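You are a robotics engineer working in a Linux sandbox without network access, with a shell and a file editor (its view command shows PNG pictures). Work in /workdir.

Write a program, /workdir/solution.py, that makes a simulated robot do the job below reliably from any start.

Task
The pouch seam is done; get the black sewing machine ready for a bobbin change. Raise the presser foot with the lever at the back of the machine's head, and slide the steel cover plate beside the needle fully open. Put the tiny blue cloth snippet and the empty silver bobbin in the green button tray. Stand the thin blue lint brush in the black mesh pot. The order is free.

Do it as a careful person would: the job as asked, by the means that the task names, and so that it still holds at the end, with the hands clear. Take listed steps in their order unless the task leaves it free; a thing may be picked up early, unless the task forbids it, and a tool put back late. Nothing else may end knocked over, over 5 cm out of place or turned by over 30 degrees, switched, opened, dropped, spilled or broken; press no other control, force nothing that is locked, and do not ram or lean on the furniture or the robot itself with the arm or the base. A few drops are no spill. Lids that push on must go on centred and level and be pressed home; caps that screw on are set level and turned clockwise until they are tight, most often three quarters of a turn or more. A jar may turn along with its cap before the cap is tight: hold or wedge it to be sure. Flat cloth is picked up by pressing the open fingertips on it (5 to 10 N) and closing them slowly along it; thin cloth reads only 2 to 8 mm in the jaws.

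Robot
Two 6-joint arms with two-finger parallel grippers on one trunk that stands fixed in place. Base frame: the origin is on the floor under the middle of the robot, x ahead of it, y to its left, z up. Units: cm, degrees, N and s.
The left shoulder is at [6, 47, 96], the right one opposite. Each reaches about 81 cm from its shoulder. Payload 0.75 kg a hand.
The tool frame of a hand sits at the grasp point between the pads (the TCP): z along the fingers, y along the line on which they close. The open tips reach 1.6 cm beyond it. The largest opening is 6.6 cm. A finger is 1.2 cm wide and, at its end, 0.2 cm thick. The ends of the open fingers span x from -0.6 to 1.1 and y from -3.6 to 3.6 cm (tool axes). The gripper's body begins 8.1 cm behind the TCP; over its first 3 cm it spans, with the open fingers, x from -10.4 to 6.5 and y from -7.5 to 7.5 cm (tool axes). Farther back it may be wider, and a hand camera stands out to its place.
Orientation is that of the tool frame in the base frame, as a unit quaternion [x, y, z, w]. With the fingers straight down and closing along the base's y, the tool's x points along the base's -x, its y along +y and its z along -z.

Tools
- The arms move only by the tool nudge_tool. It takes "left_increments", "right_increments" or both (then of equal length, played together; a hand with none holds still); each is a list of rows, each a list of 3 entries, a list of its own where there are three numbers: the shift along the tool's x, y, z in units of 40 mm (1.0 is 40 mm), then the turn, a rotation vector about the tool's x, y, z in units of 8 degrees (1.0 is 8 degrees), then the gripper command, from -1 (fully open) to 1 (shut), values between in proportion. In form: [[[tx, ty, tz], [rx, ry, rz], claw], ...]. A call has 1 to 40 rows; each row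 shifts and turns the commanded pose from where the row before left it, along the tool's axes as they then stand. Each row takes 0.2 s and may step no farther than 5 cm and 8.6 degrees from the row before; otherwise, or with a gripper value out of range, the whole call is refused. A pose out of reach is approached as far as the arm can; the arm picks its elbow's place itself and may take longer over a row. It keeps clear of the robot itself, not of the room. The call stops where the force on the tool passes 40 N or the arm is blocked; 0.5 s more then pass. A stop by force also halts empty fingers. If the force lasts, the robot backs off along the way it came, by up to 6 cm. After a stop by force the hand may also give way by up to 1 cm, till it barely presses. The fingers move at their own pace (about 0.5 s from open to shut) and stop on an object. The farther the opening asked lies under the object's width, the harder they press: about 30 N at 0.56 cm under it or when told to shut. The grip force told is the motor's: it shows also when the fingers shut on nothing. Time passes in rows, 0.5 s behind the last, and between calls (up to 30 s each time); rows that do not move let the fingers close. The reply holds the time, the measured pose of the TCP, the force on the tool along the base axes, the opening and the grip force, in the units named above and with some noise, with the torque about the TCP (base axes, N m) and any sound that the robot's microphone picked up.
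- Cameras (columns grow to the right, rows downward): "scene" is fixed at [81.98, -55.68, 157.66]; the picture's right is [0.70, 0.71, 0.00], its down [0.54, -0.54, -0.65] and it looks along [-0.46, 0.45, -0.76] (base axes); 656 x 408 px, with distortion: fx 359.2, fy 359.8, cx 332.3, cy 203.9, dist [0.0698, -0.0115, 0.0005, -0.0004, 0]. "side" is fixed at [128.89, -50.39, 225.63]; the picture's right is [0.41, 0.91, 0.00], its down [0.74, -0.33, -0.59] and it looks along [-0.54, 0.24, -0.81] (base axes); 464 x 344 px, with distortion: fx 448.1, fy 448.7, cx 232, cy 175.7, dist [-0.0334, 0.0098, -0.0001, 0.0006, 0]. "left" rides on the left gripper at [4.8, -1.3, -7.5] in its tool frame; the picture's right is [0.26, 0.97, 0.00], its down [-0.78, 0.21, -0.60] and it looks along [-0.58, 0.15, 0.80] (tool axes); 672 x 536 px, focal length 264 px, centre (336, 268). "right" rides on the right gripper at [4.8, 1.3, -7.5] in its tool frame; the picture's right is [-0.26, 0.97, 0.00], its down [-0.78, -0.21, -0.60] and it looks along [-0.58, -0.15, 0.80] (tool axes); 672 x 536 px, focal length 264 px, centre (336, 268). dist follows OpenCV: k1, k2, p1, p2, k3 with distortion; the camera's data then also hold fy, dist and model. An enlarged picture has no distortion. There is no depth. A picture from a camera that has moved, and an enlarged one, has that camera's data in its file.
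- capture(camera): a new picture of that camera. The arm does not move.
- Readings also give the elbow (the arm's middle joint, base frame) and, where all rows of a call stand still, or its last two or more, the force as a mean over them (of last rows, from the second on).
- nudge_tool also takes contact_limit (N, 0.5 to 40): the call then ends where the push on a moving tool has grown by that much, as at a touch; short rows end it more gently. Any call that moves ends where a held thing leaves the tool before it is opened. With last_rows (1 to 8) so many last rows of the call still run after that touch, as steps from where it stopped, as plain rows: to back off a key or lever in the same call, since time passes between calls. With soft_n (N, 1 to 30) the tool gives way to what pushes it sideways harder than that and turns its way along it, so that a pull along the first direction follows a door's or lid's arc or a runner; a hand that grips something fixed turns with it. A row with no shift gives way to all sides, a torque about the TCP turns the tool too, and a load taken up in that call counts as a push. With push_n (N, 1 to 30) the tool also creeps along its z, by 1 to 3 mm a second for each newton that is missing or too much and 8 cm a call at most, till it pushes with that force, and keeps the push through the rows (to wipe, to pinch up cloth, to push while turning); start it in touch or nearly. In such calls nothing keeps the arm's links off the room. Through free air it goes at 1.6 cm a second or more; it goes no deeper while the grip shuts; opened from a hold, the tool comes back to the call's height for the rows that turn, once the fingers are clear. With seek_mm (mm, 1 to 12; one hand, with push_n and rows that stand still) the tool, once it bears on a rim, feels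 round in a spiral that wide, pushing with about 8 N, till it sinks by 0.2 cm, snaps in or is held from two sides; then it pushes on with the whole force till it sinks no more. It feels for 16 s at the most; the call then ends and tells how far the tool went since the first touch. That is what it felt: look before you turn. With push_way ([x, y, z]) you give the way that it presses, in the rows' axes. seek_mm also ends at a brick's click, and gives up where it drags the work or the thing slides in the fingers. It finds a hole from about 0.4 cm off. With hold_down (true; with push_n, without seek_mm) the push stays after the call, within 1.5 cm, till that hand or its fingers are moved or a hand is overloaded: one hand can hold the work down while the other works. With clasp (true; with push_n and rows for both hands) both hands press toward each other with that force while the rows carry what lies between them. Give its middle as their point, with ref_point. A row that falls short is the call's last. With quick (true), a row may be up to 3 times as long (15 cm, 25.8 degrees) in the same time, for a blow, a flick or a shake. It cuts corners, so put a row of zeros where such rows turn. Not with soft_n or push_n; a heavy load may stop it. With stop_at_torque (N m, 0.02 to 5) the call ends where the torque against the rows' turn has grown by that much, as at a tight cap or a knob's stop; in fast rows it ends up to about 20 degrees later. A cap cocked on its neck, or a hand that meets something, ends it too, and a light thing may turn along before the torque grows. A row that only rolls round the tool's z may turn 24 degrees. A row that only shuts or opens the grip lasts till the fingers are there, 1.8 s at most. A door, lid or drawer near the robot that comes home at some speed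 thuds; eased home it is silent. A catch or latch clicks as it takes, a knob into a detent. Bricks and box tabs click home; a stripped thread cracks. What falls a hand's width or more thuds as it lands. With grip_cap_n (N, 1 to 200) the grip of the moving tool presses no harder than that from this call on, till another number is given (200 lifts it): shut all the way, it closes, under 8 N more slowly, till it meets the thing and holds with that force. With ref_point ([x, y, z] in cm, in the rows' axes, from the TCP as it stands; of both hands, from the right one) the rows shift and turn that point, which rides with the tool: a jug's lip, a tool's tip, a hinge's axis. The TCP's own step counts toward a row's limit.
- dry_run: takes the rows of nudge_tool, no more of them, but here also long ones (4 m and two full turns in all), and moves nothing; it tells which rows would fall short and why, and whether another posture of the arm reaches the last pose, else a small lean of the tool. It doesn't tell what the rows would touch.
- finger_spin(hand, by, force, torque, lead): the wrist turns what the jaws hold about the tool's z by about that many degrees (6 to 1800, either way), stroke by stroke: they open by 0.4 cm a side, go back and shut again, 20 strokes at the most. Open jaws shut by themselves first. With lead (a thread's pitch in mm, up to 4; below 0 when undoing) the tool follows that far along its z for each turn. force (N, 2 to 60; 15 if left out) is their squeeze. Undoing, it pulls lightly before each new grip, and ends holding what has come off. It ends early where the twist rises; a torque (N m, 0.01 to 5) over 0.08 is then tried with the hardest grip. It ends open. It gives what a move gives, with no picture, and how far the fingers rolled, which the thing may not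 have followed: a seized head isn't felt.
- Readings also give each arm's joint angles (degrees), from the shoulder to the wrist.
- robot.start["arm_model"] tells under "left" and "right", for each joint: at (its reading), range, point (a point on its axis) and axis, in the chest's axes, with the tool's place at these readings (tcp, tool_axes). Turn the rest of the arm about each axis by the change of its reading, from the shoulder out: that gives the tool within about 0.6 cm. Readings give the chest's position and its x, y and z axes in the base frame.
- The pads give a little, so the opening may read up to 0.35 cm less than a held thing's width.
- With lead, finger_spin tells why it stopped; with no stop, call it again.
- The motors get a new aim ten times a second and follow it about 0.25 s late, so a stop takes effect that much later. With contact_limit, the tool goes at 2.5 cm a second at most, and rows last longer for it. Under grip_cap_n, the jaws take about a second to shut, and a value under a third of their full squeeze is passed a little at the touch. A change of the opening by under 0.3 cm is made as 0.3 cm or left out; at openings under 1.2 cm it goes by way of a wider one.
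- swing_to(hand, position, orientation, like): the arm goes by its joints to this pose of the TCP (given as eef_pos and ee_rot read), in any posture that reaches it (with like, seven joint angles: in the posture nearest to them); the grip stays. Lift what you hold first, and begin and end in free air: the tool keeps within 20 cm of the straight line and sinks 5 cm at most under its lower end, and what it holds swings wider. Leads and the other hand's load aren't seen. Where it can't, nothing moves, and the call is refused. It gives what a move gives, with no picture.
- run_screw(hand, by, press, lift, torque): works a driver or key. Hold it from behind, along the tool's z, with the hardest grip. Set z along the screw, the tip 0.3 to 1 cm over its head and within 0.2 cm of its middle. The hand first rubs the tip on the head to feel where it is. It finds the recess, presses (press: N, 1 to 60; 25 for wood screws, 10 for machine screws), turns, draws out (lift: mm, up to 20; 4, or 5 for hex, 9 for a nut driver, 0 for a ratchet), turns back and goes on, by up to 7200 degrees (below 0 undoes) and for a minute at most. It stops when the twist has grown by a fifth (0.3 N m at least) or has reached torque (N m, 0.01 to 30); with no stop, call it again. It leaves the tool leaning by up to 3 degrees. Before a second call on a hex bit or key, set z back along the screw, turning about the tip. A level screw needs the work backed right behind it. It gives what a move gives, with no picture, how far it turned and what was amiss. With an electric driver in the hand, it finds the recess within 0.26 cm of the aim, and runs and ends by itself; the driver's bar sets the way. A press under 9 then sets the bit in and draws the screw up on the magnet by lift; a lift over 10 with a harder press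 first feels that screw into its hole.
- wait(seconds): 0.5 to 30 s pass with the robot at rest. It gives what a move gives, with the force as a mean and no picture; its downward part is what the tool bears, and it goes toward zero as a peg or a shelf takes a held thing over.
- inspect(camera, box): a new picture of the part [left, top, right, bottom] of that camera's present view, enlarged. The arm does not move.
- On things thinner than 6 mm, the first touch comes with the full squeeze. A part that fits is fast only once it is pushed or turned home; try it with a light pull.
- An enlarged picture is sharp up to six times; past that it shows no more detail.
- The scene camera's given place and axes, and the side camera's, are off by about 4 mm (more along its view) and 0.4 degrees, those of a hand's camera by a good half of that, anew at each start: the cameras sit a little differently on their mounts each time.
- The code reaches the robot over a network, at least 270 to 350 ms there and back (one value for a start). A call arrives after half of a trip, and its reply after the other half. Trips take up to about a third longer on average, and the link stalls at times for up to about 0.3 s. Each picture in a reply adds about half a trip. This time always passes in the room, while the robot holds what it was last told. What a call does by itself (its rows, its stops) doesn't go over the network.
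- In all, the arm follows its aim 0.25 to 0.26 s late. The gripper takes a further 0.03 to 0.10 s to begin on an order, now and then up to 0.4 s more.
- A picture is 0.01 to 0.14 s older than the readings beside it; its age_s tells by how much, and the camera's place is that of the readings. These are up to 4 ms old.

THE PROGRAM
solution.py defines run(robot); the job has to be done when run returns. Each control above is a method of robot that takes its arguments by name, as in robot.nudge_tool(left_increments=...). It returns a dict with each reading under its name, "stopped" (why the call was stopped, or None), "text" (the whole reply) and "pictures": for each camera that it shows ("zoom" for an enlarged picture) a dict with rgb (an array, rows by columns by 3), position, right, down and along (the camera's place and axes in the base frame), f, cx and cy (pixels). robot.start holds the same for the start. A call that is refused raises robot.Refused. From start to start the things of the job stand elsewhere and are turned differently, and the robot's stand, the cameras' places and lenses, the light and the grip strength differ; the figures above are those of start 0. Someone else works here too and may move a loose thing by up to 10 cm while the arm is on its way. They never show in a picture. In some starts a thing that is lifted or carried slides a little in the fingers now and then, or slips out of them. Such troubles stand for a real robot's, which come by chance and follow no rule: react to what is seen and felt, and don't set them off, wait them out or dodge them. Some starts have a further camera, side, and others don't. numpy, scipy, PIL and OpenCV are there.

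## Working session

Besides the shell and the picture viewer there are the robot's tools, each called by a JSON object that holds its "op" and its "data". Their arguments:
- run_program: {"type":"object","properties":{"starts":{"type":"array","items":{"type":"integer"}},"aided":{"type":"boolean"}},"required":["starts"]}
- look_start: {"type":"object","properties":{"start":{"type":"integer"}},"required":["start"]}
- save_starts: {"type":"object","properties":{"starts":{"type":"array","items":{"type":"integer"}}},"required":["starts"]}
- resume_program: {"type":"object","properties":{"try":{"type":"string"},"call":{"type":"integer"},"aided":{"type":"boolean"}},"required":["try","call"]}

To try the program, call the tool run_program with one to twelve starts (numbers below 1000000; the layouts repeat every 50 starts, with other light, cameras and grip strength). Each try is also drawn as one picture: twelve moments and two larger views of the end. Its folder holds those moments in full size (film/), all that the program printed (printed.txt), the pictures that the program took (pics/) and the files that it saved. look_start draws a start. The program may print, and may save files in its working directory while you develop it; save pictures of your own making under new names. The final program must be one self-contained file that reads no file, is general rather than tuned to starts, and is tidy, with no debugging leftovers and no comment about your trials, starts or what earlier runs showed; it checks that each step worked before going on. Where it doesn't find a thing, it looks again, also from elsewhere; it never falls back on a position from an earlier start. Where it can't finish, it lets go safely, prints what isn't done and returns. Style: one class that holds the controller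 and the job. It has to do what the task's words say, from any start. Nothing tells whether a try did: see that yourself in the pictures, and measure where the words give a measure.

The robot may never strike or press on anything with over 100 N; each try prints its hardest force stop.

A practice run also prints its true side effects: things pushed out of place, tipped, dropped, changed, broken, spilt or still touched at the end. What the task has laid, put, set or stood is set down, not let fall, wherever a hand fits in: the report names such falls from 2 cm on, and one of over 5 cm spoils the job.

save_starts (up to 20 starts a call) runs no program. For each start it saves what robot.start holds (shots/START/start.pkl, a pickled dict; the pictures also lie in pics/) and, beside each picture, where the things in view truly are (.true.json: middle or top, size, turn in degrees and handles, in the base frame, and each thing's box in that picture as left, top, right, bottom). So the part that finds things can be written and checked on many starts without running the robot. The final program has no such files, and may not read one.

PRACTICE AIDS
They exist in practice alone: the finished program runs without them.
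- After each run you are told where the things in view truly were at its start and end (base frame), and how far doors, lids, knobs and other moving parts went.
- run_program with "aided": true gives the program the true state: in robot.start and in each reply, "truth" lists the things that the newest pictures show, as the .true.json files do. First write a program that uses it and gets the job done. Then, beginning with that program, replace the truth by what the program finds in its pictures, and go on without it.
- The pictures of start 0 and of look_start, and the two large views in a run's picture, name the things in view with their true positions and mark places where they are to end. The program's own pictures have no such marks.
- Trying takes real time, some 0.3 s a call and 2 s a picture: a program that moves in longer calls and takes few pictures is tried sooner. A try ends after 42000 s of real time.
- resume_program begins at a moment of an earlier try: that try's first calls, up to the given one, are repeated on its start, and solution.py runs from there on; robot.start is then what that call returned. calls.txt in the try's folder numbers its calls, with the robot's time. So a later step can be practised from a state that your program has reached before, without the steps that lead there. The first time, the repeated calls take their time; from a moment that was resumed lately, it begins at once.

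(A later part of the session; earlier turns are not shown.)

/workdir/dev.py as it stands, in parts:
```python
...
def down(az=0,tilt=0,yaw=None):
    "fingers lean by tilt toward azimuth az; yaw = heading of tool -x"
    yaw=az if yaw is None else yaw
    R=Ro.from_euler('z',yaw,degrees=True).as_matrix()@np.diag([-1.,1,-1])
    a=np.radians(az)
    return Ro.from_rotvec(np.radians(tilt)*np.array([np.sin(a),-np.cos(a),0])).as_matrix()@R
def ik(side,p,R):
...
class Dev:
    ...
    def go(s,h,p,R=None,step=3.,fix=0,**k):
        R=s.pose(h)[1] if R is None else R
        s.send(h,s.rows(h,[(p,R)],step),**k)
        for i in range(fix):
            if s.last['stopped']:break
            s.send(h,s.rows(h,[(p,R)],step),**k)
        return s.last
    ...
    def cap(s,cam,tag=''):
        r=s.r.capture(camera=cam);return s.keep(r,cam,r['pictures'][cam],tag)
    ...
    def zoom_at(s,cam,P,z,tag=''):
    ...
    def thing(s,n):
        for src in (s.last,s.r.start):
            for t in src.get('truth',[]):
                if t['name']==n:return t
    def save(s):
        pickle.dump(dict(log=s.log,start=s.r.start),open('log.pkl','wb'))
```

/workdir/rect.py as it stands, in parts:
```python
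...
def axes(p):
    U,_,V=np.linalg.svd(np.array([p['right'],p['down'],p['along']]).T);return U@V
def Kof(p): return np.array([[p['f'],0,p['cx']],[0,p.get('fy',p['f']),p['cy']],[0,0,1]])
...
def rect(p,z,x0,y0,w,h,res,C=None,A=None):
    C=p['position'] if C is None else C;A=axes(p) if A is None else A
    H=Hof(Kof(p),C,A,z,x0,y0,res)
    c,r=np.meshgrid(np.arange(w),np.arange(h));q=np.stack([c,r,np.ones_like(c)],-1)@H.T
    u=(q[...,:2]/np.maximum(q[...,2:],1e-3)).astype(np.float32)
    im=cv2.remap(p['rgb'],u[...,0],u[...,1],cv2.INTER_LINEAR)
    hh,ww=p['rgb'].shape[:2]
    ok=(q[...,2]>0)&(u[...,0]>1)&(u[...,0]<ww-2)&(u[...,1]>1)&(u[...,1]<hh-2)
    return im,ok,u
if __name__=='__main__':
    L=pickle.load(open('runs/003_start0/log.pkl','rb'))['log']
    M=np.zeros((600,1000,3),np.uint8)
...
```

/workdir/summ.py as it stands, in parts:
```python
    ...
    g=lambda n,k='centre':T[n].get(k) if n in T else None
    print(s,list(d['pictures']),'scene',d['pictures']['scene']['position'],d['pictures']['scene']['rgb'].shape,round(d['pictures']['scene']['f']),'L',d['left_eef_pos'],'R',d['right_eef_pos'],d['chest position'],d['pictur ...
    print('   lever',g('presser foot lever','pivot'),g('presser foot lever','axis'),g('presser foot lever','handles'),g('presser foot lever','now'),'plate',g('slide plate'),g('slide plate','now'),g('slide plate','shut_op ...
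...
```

View /workdir/v/a.png

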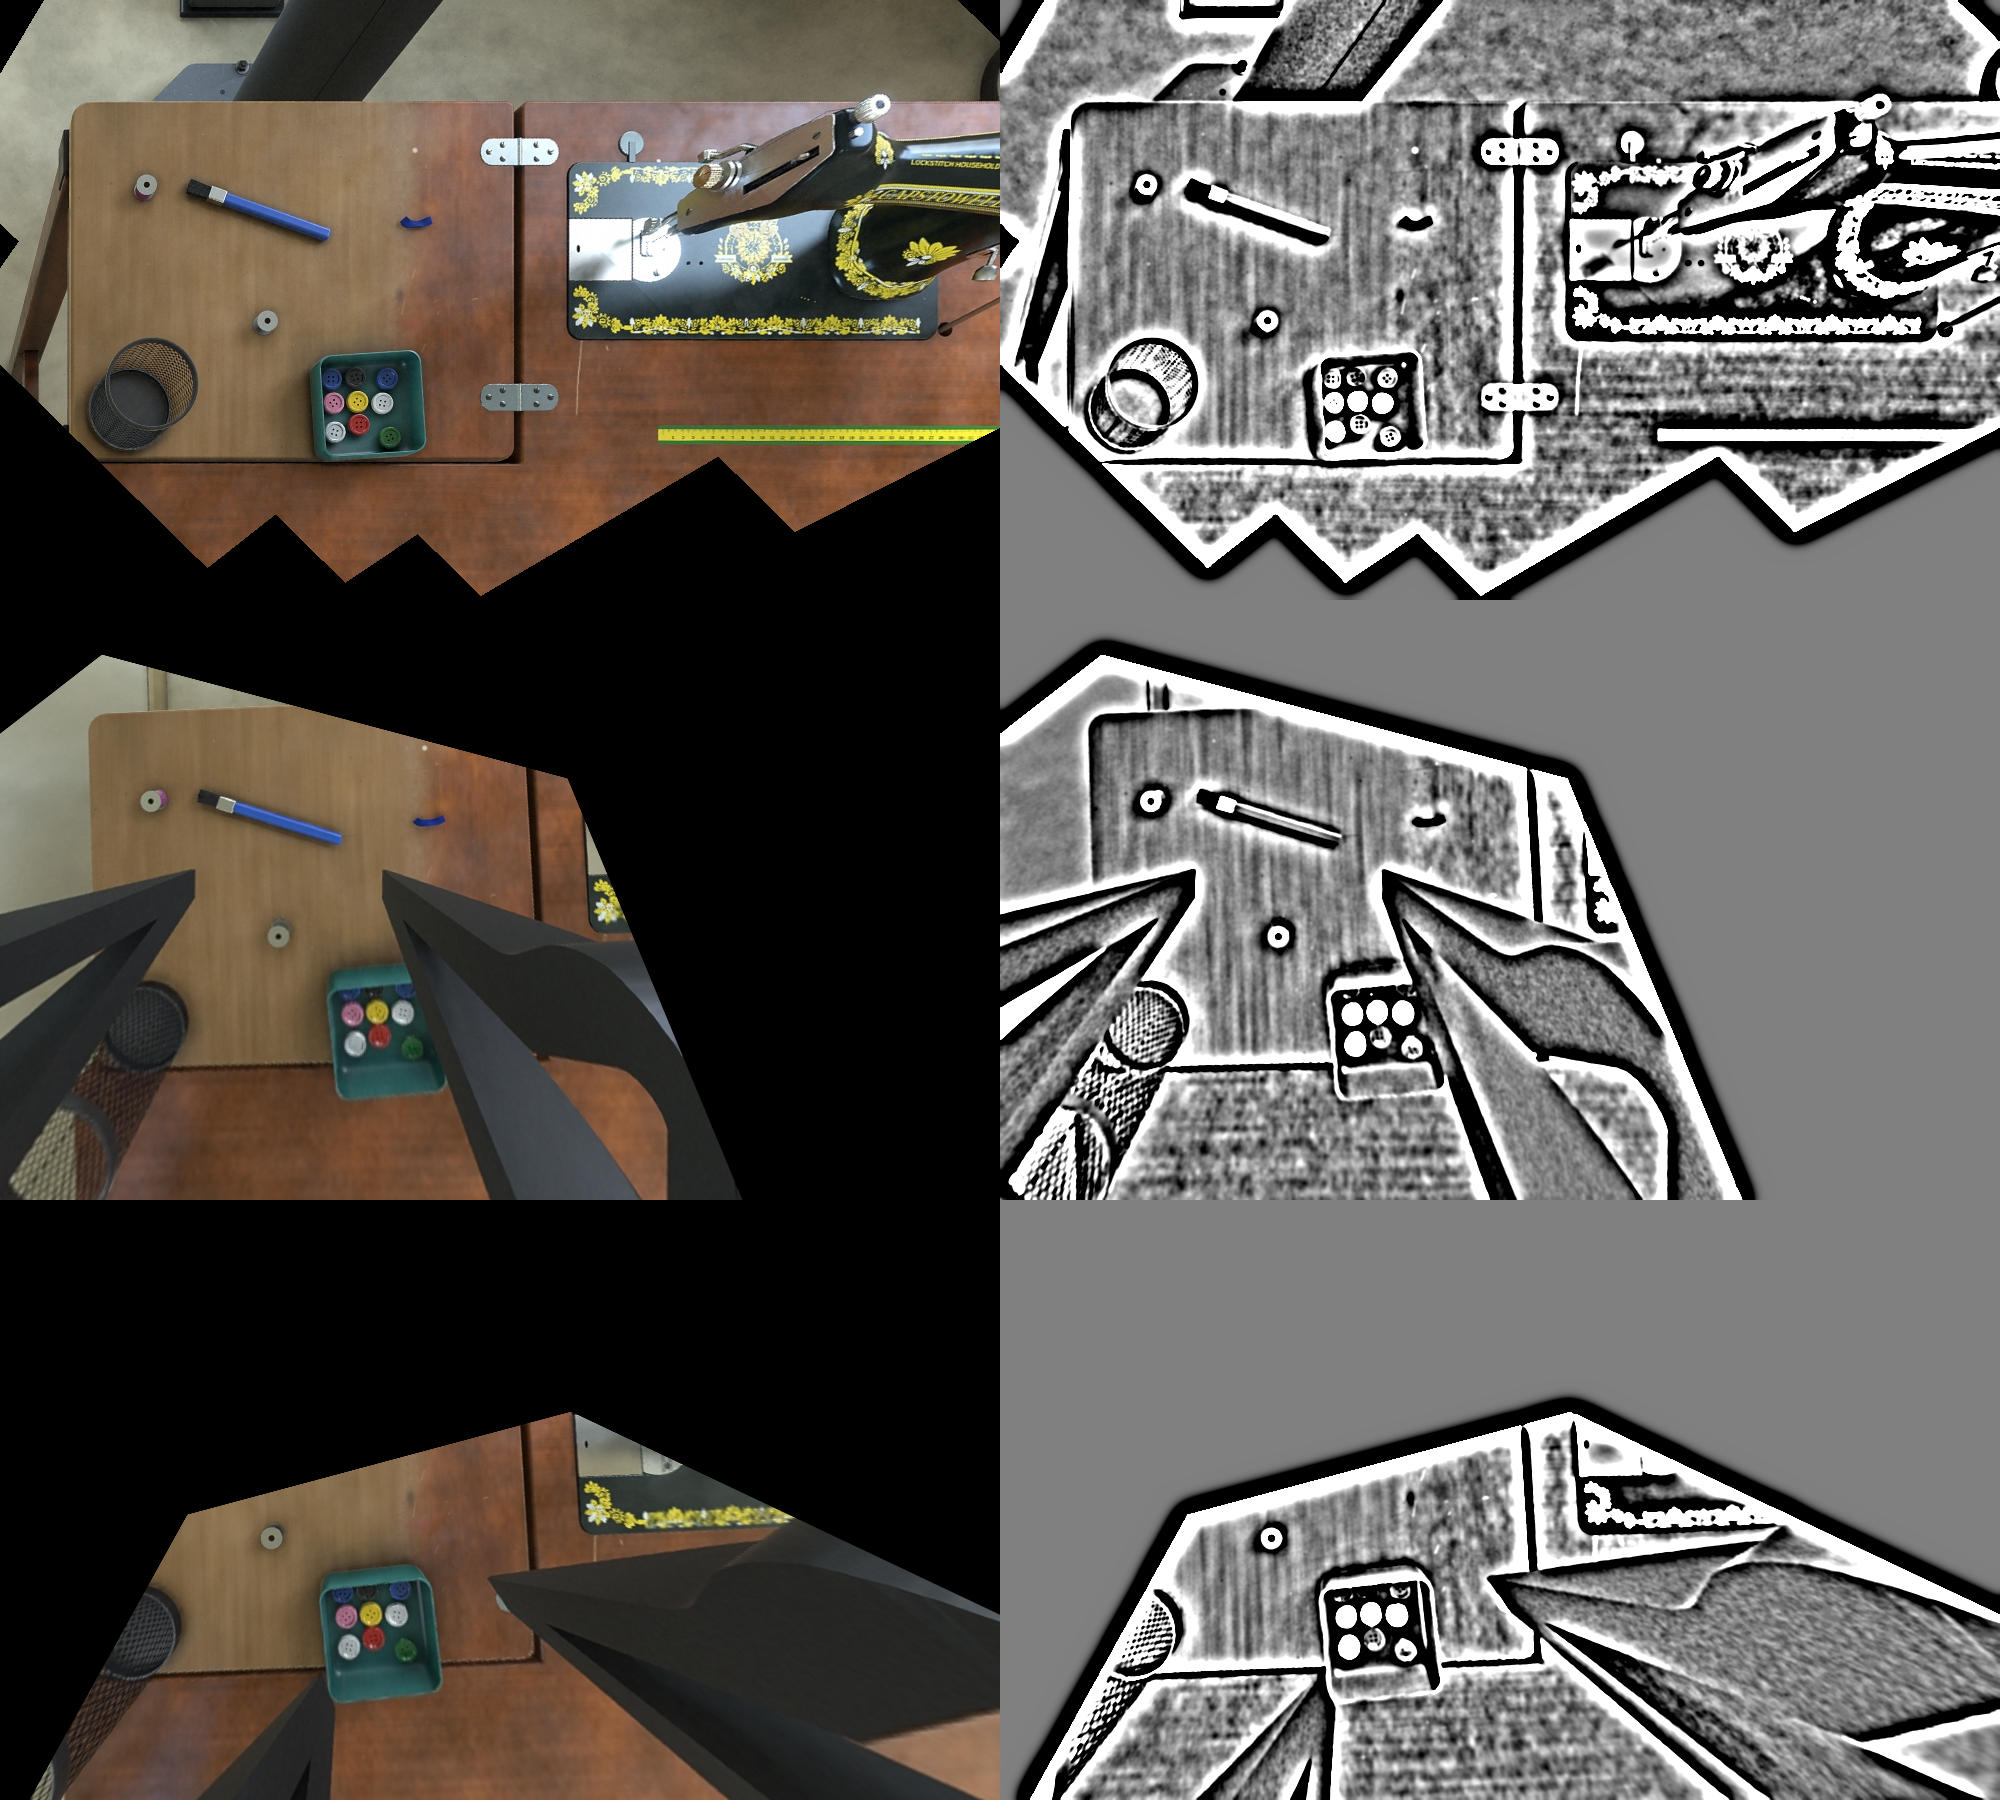

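```bash
cd /workdir; cat > reg.py <<'E'
from rect import *
from scipy.optimize import least_squares
from scipy import ndimage as ni
TZ=75.8;RES=.1;X0,Y0,W,H=20,-50,1100,700
def wood(im):
    f=cv2.GaussianBlur(im,(0,0),1).astype(np.float32)+1
    return (f[...,0]>1.22*f[...,2])&(f[...,0]>1.1*f[...,1])&(f[...,0]>35)
def band(im,ok,s1=1,s2=7):
    g=np.log(im.astype(np.float32).mean(2)+5);m=ok.astype(np.float32)
    B=lambda s:cv2.GaussianBlur(g*m,(0,0),s)/(cv2.GaussianBlur(m,(0,0),s)+1e-4)
    hp=(B(s1)-B(s2))*m
    e=np.sqrt(cv2.GaussianBlur(hp*hp,(0,0),6)/(cv2.GaussianBlur(m,(0,0),6)+1e-4)+.008**2)
    return hp/e
def feat(im,ok,bed):
    f=cv2.GaussianBlur(im,(0,0),1).astype(np.float32)+1
    gold=(f[...,1]>1.5*f[...,2])&(f[...,1]>.8*f[...,0])&(f[...,1]>70)
    m=cv2.erode((wood(im)&ok).astype(np.uint8),np.ones((5,5)))>0
    m|=ok&bed&(cv2.dilate(gold.astype(np.uint8),np.ones((9,9)))>0)
    return band(im,m),m
def proj(K,C,A,P):
    q=(P-C)@A;return q[...,:2]/q[...,2:]*[K[0,0],K[1,1]]+K[:2,2]
def back(K,C,A,u,z):
    d=np.concatenate([(u-K[:2,2])/[K[0,0],K[1,1]],np.ones(u.shape[:-1]+(1,))],-1)@A.T
    return C+d*((z-C[2])/d[...,2:])
def patches(F,Fm,G,Gm,half,reach,step):
    out=[]
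    cov=cv2.blur(Gm.astype(np.float32),(2*half+1,)*2)
    Fp=np.pad(F,reach+half);
    for r in range(half,H-half,step):
        for c in range(half,W-half,step):
            if cov[r,c]<.45 or not Fm[max(r-reach,0):r+reach,max(c-reach,0):c+reach].any():continue
            T=G[r-half:r+half+1,c-half:c+half+1]
            S=cv2.matchTemplate(Fp[r:r+2*(half+reach)+1,c:c+2*(half+reach)+1],T,cv2.TM_CCORR_NORMED)
            out.append((r,c,np.nan_to_num(S)))
    return out
def locate(pic,tcp,MAP,C=None,A=None,coarse=True,verbose=False):
    F,Fm,bed=MAP;K=Kof(pic);C0=pic['position'] if C is None else C;A0=axes(pic) if A is None else A
    def pose(x):
        R=Ro.from_rotvec(x[:3]).as_matrix();return tcp+R@(C0-tcp)+x[3:],R@A0
    def view(x):
        C,A=pose(x);im,ok,u=rect(pic,TZ,X0,Y0,W,H,RES,C,A)
        c,r=np.meshgrid(np.arange(W),np.arange(H));ok&=np.hypot(X0+r*RES-C[0],Y0+c*RES-C[1])<2.2*(C[2]-TZ)+4
        return feat(im,ok,bed)+(u,)
    x=np.zeros(6)
    if coarse:
        G,Gm,u=view(x);reach=50;pt=patches(F,Fm,G,Gm,18,reach,24)
        if len(pt)<5:return None
        rc=np.array([p[:2] for p in pt]);U=u[rc[:,0],rc[:,1]].astype(float);S=np.array([cv2.dilate(p[2],np.ones((5,5))) for p in pt])
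        d=np.c_[(U-K[:2,2])/K[0,0],np.ones(len(U))]@A0.T
        rng=np.random.default_rng(0);mu=np.zeros((1,6));sg=np.array([.045]*3+[.5]*3)
        for it in range(6):
            X=mu[rng.integers(len(mu),size=20000)]+rng.normal(size=(20000,6))*sg
            R=Ro.from_rotvec(X[:,:3]).as_matrix();Cc=tcp+R@(C0-tcp)+X[:,3:];D=np.einsum('nij,kj->nki',R,d)
            P=Cc[:,None,:2]+D[...,:2]*((TZ-Cc[:,2])[:,None]/D[...,2])[...,None]
            o=np.rint((P-[X0,Y0])/RES-rc+reach).astype(int);ins=((o>=0)&(o<=2*reach)).all(-1);o=np.clip(o,0,2*reach)
            sc=(np.maximum(S[np.arange(len(pt)),o[...,0],o[...,1]],0)**2*ins).mean(1)
            mu=X[np.argsort(-sc)[:200]];sg=sg*(.3 if it==0 else .7)
        x=mu[0]
        if verbose:print('coarse',np.degrees(x[:3]),x[3:],sc.max())
    for reach in (10,5,4):
        G,Gm,u=view(x);pt=patches(F,Fm,G,Gm,16,reach,16);obs=[]
        for r,c,S in pt:
            i,j=np.unravel_index(S.argmax(),S.shape)
            if S[i,j]<.45 or min(i,j)==0 or max(i,j)==2*reach:continue
            s=S[i-1:i+2,j-1:j+2].astype(float);g=np.array([s[2,1]-s[0,1],s[1,2]-s[1,0]])/2;xy=(s[2,2]+s[0,0]-s[0,2]-s[2,0])/4
            Hs=-np.array([[s[2,1]+s[0,1]-2*s[1,1],xy],[xy,s[1,2]+s[1,0]-2*s[1,1]]])
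            w,V=np.linalg.eigh(Hs)
            if w[0]<=0:continue
            o=np.clip(np.linalg.solve(Hs,g),-1,1)+[i-reach,j-reach]
            obs.append((u[r,c],np.array([X0,Y0])+(np.array([r,c])+o)*RES,(V*np.sqrt(w/(1.05-S[i,j]))).T))
        if len(obs)<6:return None
        U,P,Wt=(np.array(a,float) for a in zip(*obs))
        def res(x):
            e=(back(K,*pose(x),U,TZ)[:,:2]-P)/RES
            return np.r_[np.einsum('nij,nj->ni',Wt,e).ravel()*2,x[:3]/.2,x[3:]/3]
        f=least_squares(res,x,loss='cauchy',x_scale=[.05]*3+[1]*3);x=f.x
    cov=np.linalg.inv(f.jac.T@f.jac)
    return dict(x=x,n=len(obs),of=len(pt),med=np.median(np.abs(f.fun)),sd=np.sqrt(np.diag(cov)),pose=pose(x))
def mkmap(pics,M):
    I=np.zeros((H,W,3),np.uint8);OK=np.zeros((H,W),bool)
    for p in pics:
        im,ok,u=rect(p,TZ,X0,Y0,W,H,RES);I[ok]=im[ok];OK|=ok
    c,r=np.meshgrid(np.arange(W),np.arange(H));x=X0+r*RES-M[0];y=Y0+c*RES-M[1]
    bed=(abs(x)<10)&(y>-5)&(y<24)
    return feat(I,OK,bed)+(bed,),I
if __name__=='__main__':
    import time
    L=pickle.load(open('runs/003_start0/log.pkl','rb'))['log']
    MAP,I=mkmap([e['pic'] for e in L[:8]],[45,10.6])
    for i,e in enumerate(L):
        if e['tag']!='pose':continue
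        t=time.time();r=locate(e['pic'],np.array(e['read']['right_eef_pos']),MAP)
        if r is None:print(i,None);continue
        R=Ro.from_quat(e['read']['right_ee_rot']).as_matrix()
        print(i,'rot',np.degrees(r['x'][:3]),'tool',np.degrees(r['x'][:3])@R,'pos',r['x'][3:],r['n'],r['of'],round(r['med'],2),np.degrees(r['sd'][:3]),r['sd'][3:],e['read']['right_joint angles'],round(time.time()-t,1))
E
python3 reg.py
```

```text
8 rot [-0.9   0.92 -2.46] tool [0.32 1.25 2.46] pos [ 0.11 -0.87  0.13] 558 674 0.25 [0.02 0.03 0.02] [0.02 0.01 0.02] [37.9, 2.7, 0.0, 98.5, 0.0, 78.8, 7.6] 15.4
9 rot [-0.94  0.91 -2.47] tool [0.95 0.9  2.47] pos [ 0.04 -0.91  0.15] 446 540 0.24 [0.03 0.02 0.02] [0.02 0.01 0.01] [39.1, 18.3, 0.0, 86.4, 0.1, 75.1, 39.2] 15.2
10 rot [-0.95  0.79 -2.47] tool [-0.23  1.21  2.47] pos [ 0.06 -0.91  0.17] 650 732 0.29 [0.02 0.03 0.02] [0.02 0.01 0.01] [39.1, 18.3, 0.0, 87.8, 0.1, 74.7, -20.8] 16.0
11 rot [-0.86  0.82 -2.47] tool [-0.96  0.69  2.47] pos [ 0.07 -0.9   0.2 ] 526 605 0.31 [0.02 0.03 0.02] [0.02 0.01 0.01] [39.1, 18.0, 0.0, 87.2, 0.0, 75.0, -61.1] 13.2
12 rot [-0.87  0.83 -2.42] tool [1.2  0.05 2.42] pos [-0.03 -0.91  0.11] 323 393 0.26 [0.05 0.06 0.03] [0.03 0.02 0.02] [39.1, 17.5, 0.0, 86.9, 0.1, 75.0, 79.4] 10.3
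13 rot [-0.28  1.26 -2.36] tool [0.46 1.22 2.36] pos [-0.11 -0.99  0.05] 364 422 0.33 [0.03 0.03 0.03] [0.02 0.01 0.01] [37.4, 28.0, 0.0, 79.3, -3.0, 52.8, 8.8] 10.6
14 rot [-0.15  1.31 -2.44] tool [0.34 1.21 2.47] pos [-0.03 -1.04  0.1 ] 206 256 0.24 [0.04 0.04 0.04] [0.02 0.02 0.01] [37.4, 34.4, 0.0, 85.0, -4.0, 40.8, 9.9] 5.1
15 rot [ 0.3   1.7  -2.15] tool [0.23 1.22 2.46] pos [-0.09 -1.06 -0.02] 152 180 0.19 [0.05 0.06 0.08] [0.03 0.02 0.02] [36.7, 43.8, 0.0, 72.2, -1.9, 29.0, 3.0] 3.3
16 rot [ 0.35  1.57 -2.13] tool [0.23 1.09 2.43] pos [-0.18 -1.05 -0.14] 376 391 0.24 [0.02 0.05 0.02] [0.02 0.01 0.01] [36.6, 35.9, 0.0, 64.1, -1.2, 45.2, 2.0] 11.0
17 rot [-1.04  0.76 -2.45] tool [0.2  1.27 2.44] pos [ 0.13 -1.07  0.2 ] 503 576 0.25 [0.02 0.03 0.02] [0.01 0.01 0.01] [47.8, 41.0, 0.0, 61.8, -0.1, 77.3, 3.0] 15.2
18 rot [-1.1   0.67 -2.4 ] tool [0.3  1.25 2.4 ] pos [ 0.13 -1.09  0.25] 194 228 0.29 [0.06 0.08 0.06] [0.02 0.01 0.02] [47.7, 47.5, 0.0, 67.0, 0.1, 65.8, 2.6] 5.1
19 rot [-0.66  1.38 -2.14] tool [-0.29  1.08  2.38] pos [ 0.08 -1.17  0.03] 232 249 0.32 [0.04 0.06 0.04] [0.02 0.01 0.02] [49.3, 40.1, 0.0, 72.5, 9.3, 49.3, -26.1] 5.5
20 rot [-0.8   2.24 -1.35] tool [-0.82  0.82  2.48] pos [-0.04 -1.03  0.11] 153 164 0.37 [0.1  0.08 0.07] [0.03 0.03 0.04] [44.0, 38.9, 0.0, 79.6, 46.3, 40.0, -77.1] 3.1
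22 rot [-2.15  1.8  -1.35] tool [-0.51  2.15  2.19] pos [-0.04 -1.07  0.06] 48 54 0.45 [0.44 0.33 0.41] [0.06 0.08 0.08] [45.5, 56.9, 0.0, 57.1, 41.4, 43.1, -69.8] 1.8
24 rot [-0.81  2.58 -0.68] tool [-1.54  0.82  2.18] pos [ 0.15 -1.17 -0.05] 54 71 0.47 [0.21 0.24 0.2 ] [0.05 0.06 0.08] [51.1, 46.9, 0.0, 70.6, 41.6, 37.4, -66.9] 2.7
26 rot [-1.28  2.52 -1.43] tool [-0.09  2.36  2.11] pos [ 0.03 -1.32 -0.01] 56 83 0.68 [0.34 0.31 0.23] [0.08 0.09 0.12] [61.7, 43.0, 0.0, 78.8, -5.3, 13.1, 5.9] 2.2
28 rot [ 0.13  2.37 -2.77] tool [0.8  2.   2.95] pos [ 0.28 -1.18  0.25] 54 135 0.46 [0.16 0.3  0.31] [0.07 0.11 0.11] [70.9, 56.3, 0.0, 47.7, -34.2, 49.0, 57.8] 2.9
30 rot [ 0.21  1.85 -2.63] tool [1.03 1.67 2.55] pos [ 0.2  -1.22  0.17] 65 123 0.54 [0.14 0.25 0.24] [0.06 0.09 0.08] [72.4, 70.9, 0.0, 18.0, -32.1, 69.8, 60.6] 2.7
```

```bash
cd /workdir; cat > t1.py <<'E'
from reg import *
import json,glob
def ray(s,u,cam='scene'):
    p=pickle.load(open(f'shots/{s}/start.pkl','rb'))['pictures'][cam]
    n=cv2.undistortPoints(np.array([[u]],float),Kof(p),p['dist'])[0,0]
    return p['position'],axes(p)@[*n,1]
def tri(obs):
    A=0;b=0
    for s,u in obs:
        C,d=ray(s,u);d/=np.linalg.norm(d);M=np.eye(3)-np.outer(d,d);A=A+M;b=b+M@C
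    return np.linalg.solve(A,b)
print('front right top corner',tri([(0,(132,267)),(9,(106,211)),(12,(49,152)),(5,(106,228)),(11,(90,207))]))
print('front right bottom corner',tri([(0,(135,286)),(9,(110,229)),(12,(62,170)),(5,(110,242)),(11,(99,222))]))
print('front left top',tri([(9,(530,108)),(12,(622,91)),(5,(545,122)),(11,(604,143))]))
print('back right top',tri([(0,(54,178)),(9,(93,112)),(12,(62,40)),(5,(103,113))]))
for u in[(10,215),(100,305),(200,400)]:
    C,d=ray(0,u);print('skirt',C+d*(0-C[2])/d[2])
for s in (3,4,5,7):
  for f in glob.glob(f'shots/{s}/pics/*.true.json'):
    for t in json.load(open(f))['things']:
        if t['name'] in('button','pink bobbin','table leaf'):print(s,t)
E
python3 t1.py
cat > solution.py <<'E'
import sys; sys.path.insert(0,'/workdir')
from dev import *
def run(robot):
    d=Dev(robot)
    M=np.array(d.thing('slide plate')['centre']); M[2]=0   # machine origin
    h='right'
    d.go('left',[26,52,112],down(15))
    d.go(h,[24,-52,110],down(-15))
    d.cap('scene','full');d.cap('side','full');d.cap('left','park');d.cap('right','park')
    for P in ([0,2],[0,20],[-5,-15],[12,-15],[-5,-30],[12,-30],[-5,-45],[12,-45]):
        d.zoom_at('scene',M+[*P,76],4,'map')
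    poses=[([-12,-38,106],down(20)),([-5,-30,95],down(30,0,-30)),([-5,-30,95],down(30,0,100)),
      ([8,-25,92],down(35,30)),([8,-40,92],down(-60,35,-60)),([8,-40,92],down(90,35,90)),([-5,-20,92],down(200,15,60)),
      ([-3,-18,90],down(45,0)),([-2,-8,88],down(90,35)),([-2,-3,82],down(90,35)),([-5,-12,104],down(60,0))]
    for p,R in poses:
        d.go(h,M+p,R);d.cap(h,'pose')
        if d.last['stopped']:print(p,ik(h,M+p,R))
    d.go(h,[24,-52,110],down(-15))
    h='left'
    poses=[([-8,0,108],down(-40)),([-12,-3,104],down(-30,10,0)),([-13,2,92],down(0,35)),([-10,4.7,85],down(0,50)),([-10,4.7,90],down(0,40)),([-12,0,104],down(-40))]
    for p,R in poses:
        d.go(h,M+p,R);d.cap(h,'pose')
        if d.last['stopped']:print(p,ik(h,M+p,R))
    d.save()
E
```

```text
front right top corner [ 22.35 -58.1   87.89]
front right bottom corner [ 19.88 -59.86  79.24]
front left top [15.94 62.3  80.15]
back right top [ -9.98 -57.92  91.76]
skirt [-128.94  -90.79    0.  ]
skirt [-44.31 -79.17   0.  ]
skirt [ 21.61 -67.97   0.  ]
3 {'name': 'button', 'centre': [41.2, -1.7, 76.4], 'size': [2.2, 2.1, 0.4], 'yaw': 110.0, 'tilt': 0, 'foot_top_z': [76.2, 76.6], 'box': [264, 216, 273, 223]}
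3 {'name': 'pink bobbin', 'centre': [28.2, -20.0, 76.4], 'size': [2.0, 2.0, 1.2], 'yaw': 90.0, 'tilt': 0, 'foot_top_z': [75.8, 77.0], 'box': [186, 218, 194, 226]}
3 {'name': 'button', 'centre': [42.7, 1.3, 76.4], 'size': [2.2, 2.1, 0.4], 'yaw': -1.0, 'tilt': 0, 'foot_top_z': [76.2, 76.6], 'box': [276, 215, 283, 221]}
3 {'name': 'button', 'centre': [42.2, 3.8, 76.4], 'size': [2.2, 2.1, 0.4], 'yaw': -112.0, 'tilt': 0, 'foot_top_z': [76.2, 76.6], 'box': [281, 209, 288, 216]}
3 {'name': 'button', 'centre': [41.2, -1.7, 76.4], 'size': [2.2, 2.1, 0.4], 'yaw': 110.0, 'tilt': 0, 'foot_top_z': [76.2, 76.6], 'box': [292, 256, 302, 262]}
3 {'name': 'pink bobbin', 'centre': [28.2, -20.0, 76.4], 'size': [2.0, 2.0, 1.2], 'yaw': 90.0, 'tilt': 0, 'foot_top_z': [75.8, 77.0], 'box': [410, 241, 421, 254]}
3 {'name': 'button', 'centre': [42.7, 1.3, 76.4], 'size': [2.2, 2.1, 0.4], 'yaw': -1.0, 'tilt': 0, 'foot_top_z': [76.2, 76.6], 'box': [274, 259, 286, 268]}
3 {'name': 'button', 'centre': [42.2, 3.8, 76.4], 'size': [2.2, 2.1, 0.4], 'yaw': -112.0, 'tilt': 0, 'foot_top_z': [76.2, 76.6], 'box': [265, 267, 277, 274]}
3 {'name': 'button', 'centre': [41.2, -1.7, 76.4], 'size': [2.2, 2.1, 0.4], 'yaw': 110.0, 'tilt': 0, 'foot_top_z': [76.2, 76.6], 'box': [369, 223, 384, 236]}
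3 {'name': 'pink bobbin', 'centre': [28.2, -20.0, 76.4], 'size': [2.0, 2.0, 1.2], 'yaw': 90.0, 'tilt': 0, 'foot_top_z': [75.8, 77.0], 'box': [212, 166, 231, 184]}
3 {'name': 'button', 'centre': [42.7, 1.3, 76.4], 'size': [2.2, 2.1, 0.4], 'yaw': -1.0, 'tilt': 0, 'foot_top_z': [76.2, 76.6], 'box': [390, 227, 405, 240]}
3 {'name': 'button', 'centre': [42.2, 3.8, 76.4], 'size': [2.2, 2.1, 0.4], 'yaw': -112.0, 'tilt': 0, 'foot_top_z': [76.2, 76.6], 'box': [406, 219, 421, 233]}
3 {'name': 'button', 'centre': [41.2, -1.7, 76.4], 'size': [2.2, 2.1, 0.4], 'yaw': 110.0, 'tilt': 0, 'foot_top_z': [76.2, 76.6], 'box': [203, 161, 217, 175]}
3 {'name': 'pink bobbin', 'centre': [28.2, -20.0, 76.4], 'size': [2.0, 2.0, 1.2], 'yaw': 90.0, 'tilt': 0, 'foot_top_z': [75.8, 77.0], 'box': [54, 6, 80, 30]}
3 {'name': 'button', 'centre': [42.7, 1.3, 76.4], 'size': [2.2, 2.1, 0.4], 'yaw': -1.0, 'tilt': 0, 'foot_top_z': [76.2, 76.6], 'box': [221, 176, 234, 189]}
3 {'name': 'button', 'centre': [42.2, 3.8, 76.4], 'size': [2.2, 2.1, 0.4], 'yaw': -112.0, 'tilt': 0, 'foot_top_z': [76.2, 76.6], 'box': [236, 178, 249, 191]}
4 {'name': 'button', 'centre': [53.5, 0.7, 76.4], 'size': [2.2, 2.1, 0.4], 'yaw': 24.0, 'tilt': 0, 'foot_top_z': [76.2, 76.6], 'box': [155, 260, 162, 265]}
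4 {'name': 'button', 'centre': [53.5, 0.7, 76.4], 'size': [2.2, 2.1, 0.4], 'yaw': 24.0, 'tilt': 0, 'foot_top_z': [76.2, 76.6], 'box': [413, 259, 422, 268]}
4 {'name': 'button', 'centre': [53.5, 0.7, 76.4], 'size': [2.2, 2.1, 0.4], 'yaw': 24.0, 'tilt': 0, 'foot_top_z': [76.2, 76.6], 'box': [407, 245, 418, 254]}
4 {'name': 'button', 'centre': [53.5, 0.7, 76.4], 'size': [2.2, 2.1, 0.4], 'yaw': 24.0, 'tilt': 0, 'foot_top_z': [76.2, 76.6], 'box': [226, 234, 235, 244]}
5 {'name': 'table leaf', 'centre': [42.9, -15.1, 74.9], 'handles': [[43.0, -37.5, 74.9]], 'moves': 'turns', 'axis': [-1.0, 0.0, 0.0], 'pivot': [40.0, 7.6, 75.7], 'now': -0.0, 'shut_open': [0.0, 119.0], 'box': [101, 169, 255, 285]}
5 {'name': 'pink bobbin', 'centre': [34.0, -34.5, 76.4], 'size': [2.0, 2.0, 1.2], 'yaw': 90.0, 'tilt': 0, 'foot_top_z': [75.8, 77.0], 'box': [178, 172, 183, 179]}
5 {'name': 'button', 'centre': [51.8, -19.1, 76.4], 'size': [2.2, 2.1, 0.4], 'yaw': -72.0, 'tilt': 0, 'foot_top_z': [76.2, 76.6], 'box': [135, 211, 142, 216]}
5 {'name': 'table leaf', 'centre': [42.9, -15.1, 74.9], 'handles': [[43.0, -37.5, 74.9]], 'moves': 'turns', 'axis': [-1.0, 0.0, 0.0], 'pivot': [40.0, 7.6, 75.7], 'now': -0.0, 'shut_open': [0.0, 119.0], 'box': [211, 204, 430, 381]}
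5 {'name': 'pink bobbin', 'centre': [34.0, -34.5, 76.4], 'size': [2.0, 2.0, 1.2], 'yaw': 90.0, 'tilt': 0, 'foot_top_z': [75.8, 77.0], 'box': [224, 265, 233, 275]}
5 {'name': 'button', 'centre': [51.8, -19.1, 76.4], 'size': [2.2, 2.1, 0.4], 'yaw': -72.0, 'tilt': 0, 'foot_top_z': [76.2, 76.6], 'box': [305, 312, 315, 321]}
5 {'name': 'table leaf', 'centre': [42.9, -15.1, 74.9], 'handles': [[43.0, -37.5, 74.9]], 'moves': 'turns', 'axis': [-1.0, 0.0, 0.0], 'pivot': [40.0, 7.6, 75.7], 'now': -0.0, 'shut_open': [0.0, 119.0], 'box': [176, 0, 619, 297]}
5 {'name': 'pink bobbin', 'centre': [34.0, -34.5, 76.4], 'size': [2.0, 2.0, 1.2], 'yaw': 90.0, 'tilt': 0, 'foot_top_z': [75.8, 77.0], 'box': [218, 126, 238, 146]}
5 {'name': 'button', 'centre': [51.8, -19.1, 76.4], 'size': [2.2, 2.1, 0.4], 'yaw': -72.0, 'tilt': 0, 'foot_top_z': [76.2, 76.6], 'box': [367, 232, 381, 245]}
5 {'name': 'table leaf', 'centre': [42.9, -15.1, 74.9], 'handles': [[43.0, -37.5, 74.9]], 'moves': 'turns', 'axis': [-1.0, 0.0, 0.0], 'pivot': [40.0, 7.6, 75.7], 'now': -0.0, 'shut_open': [0.0, 119.0], 'box': [0, 0, 275, 269]}
5 {'name': 'pink bobbin', 'centre': [34.0, -34.5, 76.4], 'size': [2.0, 2.0, 1.2], 'yaw': 90.0, 'tilt': 0, 'foot_top_z': [75.8, 77.0]}
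5 {'name': 'button', 'centre': [51.8, -19.1, 76.4], 'size': [2.2, 2.1, 0.4], 'yaw': -72.0, 'tilt': 0, 'foot_top_z': [76.2, 76.6], 'box': [56, 187, 75, 199]}
7 {'name': 'table leaf', 'centre': [42.9, -15.1, 74.9], 'handles': [[43.0, -37.5, 74.9]], 'moves': 'turns', 'axis': [-1.0, 0.0, 0.0], 'pivot': [40.0, 7.6, 75.7], 'now': -0.0, 'shut_open': [0.0, 119.0], 'box': [131, 144, 261, 265]}
7 {'name': 'button', 'centre': [49.1, -1.3, 76.4], 'size': [2.2, 2.1, 0.4], 'yaw': -43.0, 'tilt': 1, 'foot_top_z': [76.2, 76.6], 'box': [193, 228, 198, 233]}
7 {'name': 'pink bobbin', 'centre': [34.0, -29.4, 76.4], 'size': [2.0, 2.0, 1.2], 'yaw': 90.0, 'tilt': 0, 'foot_top_z': [75.8, 77.0], 'box': [194, 160, 199, 166]}
7 {'name': 'button', 'centre': [49.3, 1.2, 76.5], 'size': [2.2, 2.1, 0.4], 'yaw': -6.0, 'tilt': 1, 'foot_top_z': [76.3, 76.7], 'box': [195, 234, 201, 239]}
7 {'name': 'table leaf', 'centre': [42.9, -15.1, 74.9], 'handles': [[43.0, -37.5, 74.9]], 'moves': 'turns', 'axis': [-1.0, 0.0, 0.0], 'pivot': [40.0, 7.6, 75.7], 'now': -0.0, 'shut_open': [0.0, 119.0], 'box': [175, 184, 444, 390]}
7 {'name': 'button', 'centre': [49.1, -1.3, 76.4], 'size': [2.2, 2.1, 0.4], 'yaw': -43.0, 'tilt': 1, 'foot_top_z': [76.2, 76.6], 'box': [378, 293, 391, 305]}
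7 {'name': 'pink bobbin', 'centre': [34.0, -29.4, 76.4], 'size': [2.0, 2.0, 1.2], 'yaw': 90.0, 'tilt': 0, 'foot_top_z': [75.8, 77.0], 'box': [221, 230, 233, 242]}
7 {'name': 'button', 'centre': [49.3, 1.2, 76.5], 'size': [2.2, 2.1, 0.4], 'yaw': -6.0, 'tilt': 1, 'foot_top_z': [76.3, 76.7], 'box': [392, 293, 405, 304]}
7 {'name': 'table leaf', 'centre': [42.9, -15.1, 74.9], 'handles': [[43.0, -37.5, 74.9]], 'moves': 'turns', 'axis': [-1.0, 0.0, 0.0], 'pivot': [40.0, 7.6, 75.7], 'now': -0.0, 'shut_open': [0.0, 119.0], 'box': [108, 0, 491, 326]}
7 {'name': 'button', 'centre': [49.1, -1.3, 76.4], 'size': [2.2, 2.1, 0.4], 'yaw': -43.0, 'tilt': 1, 'foot_top_z': [76.2, 76.6], 'box': [419, 220, 434, 234]}
7 {'name': 'pink bobbin', 'centre': [34.0, -29.4, 76.4], 'size': [2.0, 2.0, 1.2], 'yaw': 90.0, 'tilt': 0, 'foot_top_z': [75.8, 77.0], 'box': [189, 173, 209, 191]}
7 {'name': 'button', 'centre': [49.3, 1.2, 76.5], 'size': [2.2, 2.1, 0.4], 'yaw': -6.0, 'tilt': 1, 'foot_top_z': [76.3, 76.7], 'box': [436, 220, 444, 230]}
7 {'name': 'table leaf', 'centre': [42.9, -15.1, 74.9], 'handles': [[43.0, -37.5, 74.9]], 'moves': 'turns', 'axis': [-1.0, 0.0, 0.0], 'pivot': [40.0, 7.6, 75.7], 'now': -0.0, 'shut_open': [0.0, 119.0], 'box': [0, 0, 294, 289]}
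7 {'name': 'button', 'centre': [49.1, -1.3, 76.4], 'size': [2.2, 2.1, 0.4], 'yaw': -43.0, 'tilt': 1, 'foot_top_z': [76.2, 76.6]}
7 {'name': 'pink bobbin', 'centre': [34.0, -29.4, 76.4], 'size': [2.0, 2.0, 1.2], 'yaw': 90.0, 'tilt': 0, 'foot_top_z': [75.8, 77.0], 'box': [0, 76, 6, 90]}
7 {'name': 'button', 'centre': [49.3, 1.2, 76.5], 'size': [2.2, 2.1, 0.4], 'yaw': -6.0, 'tilt': 1, 'foot_top_z': [76.3, 76.7], 'box': [229, 233, 242, 244]}
```

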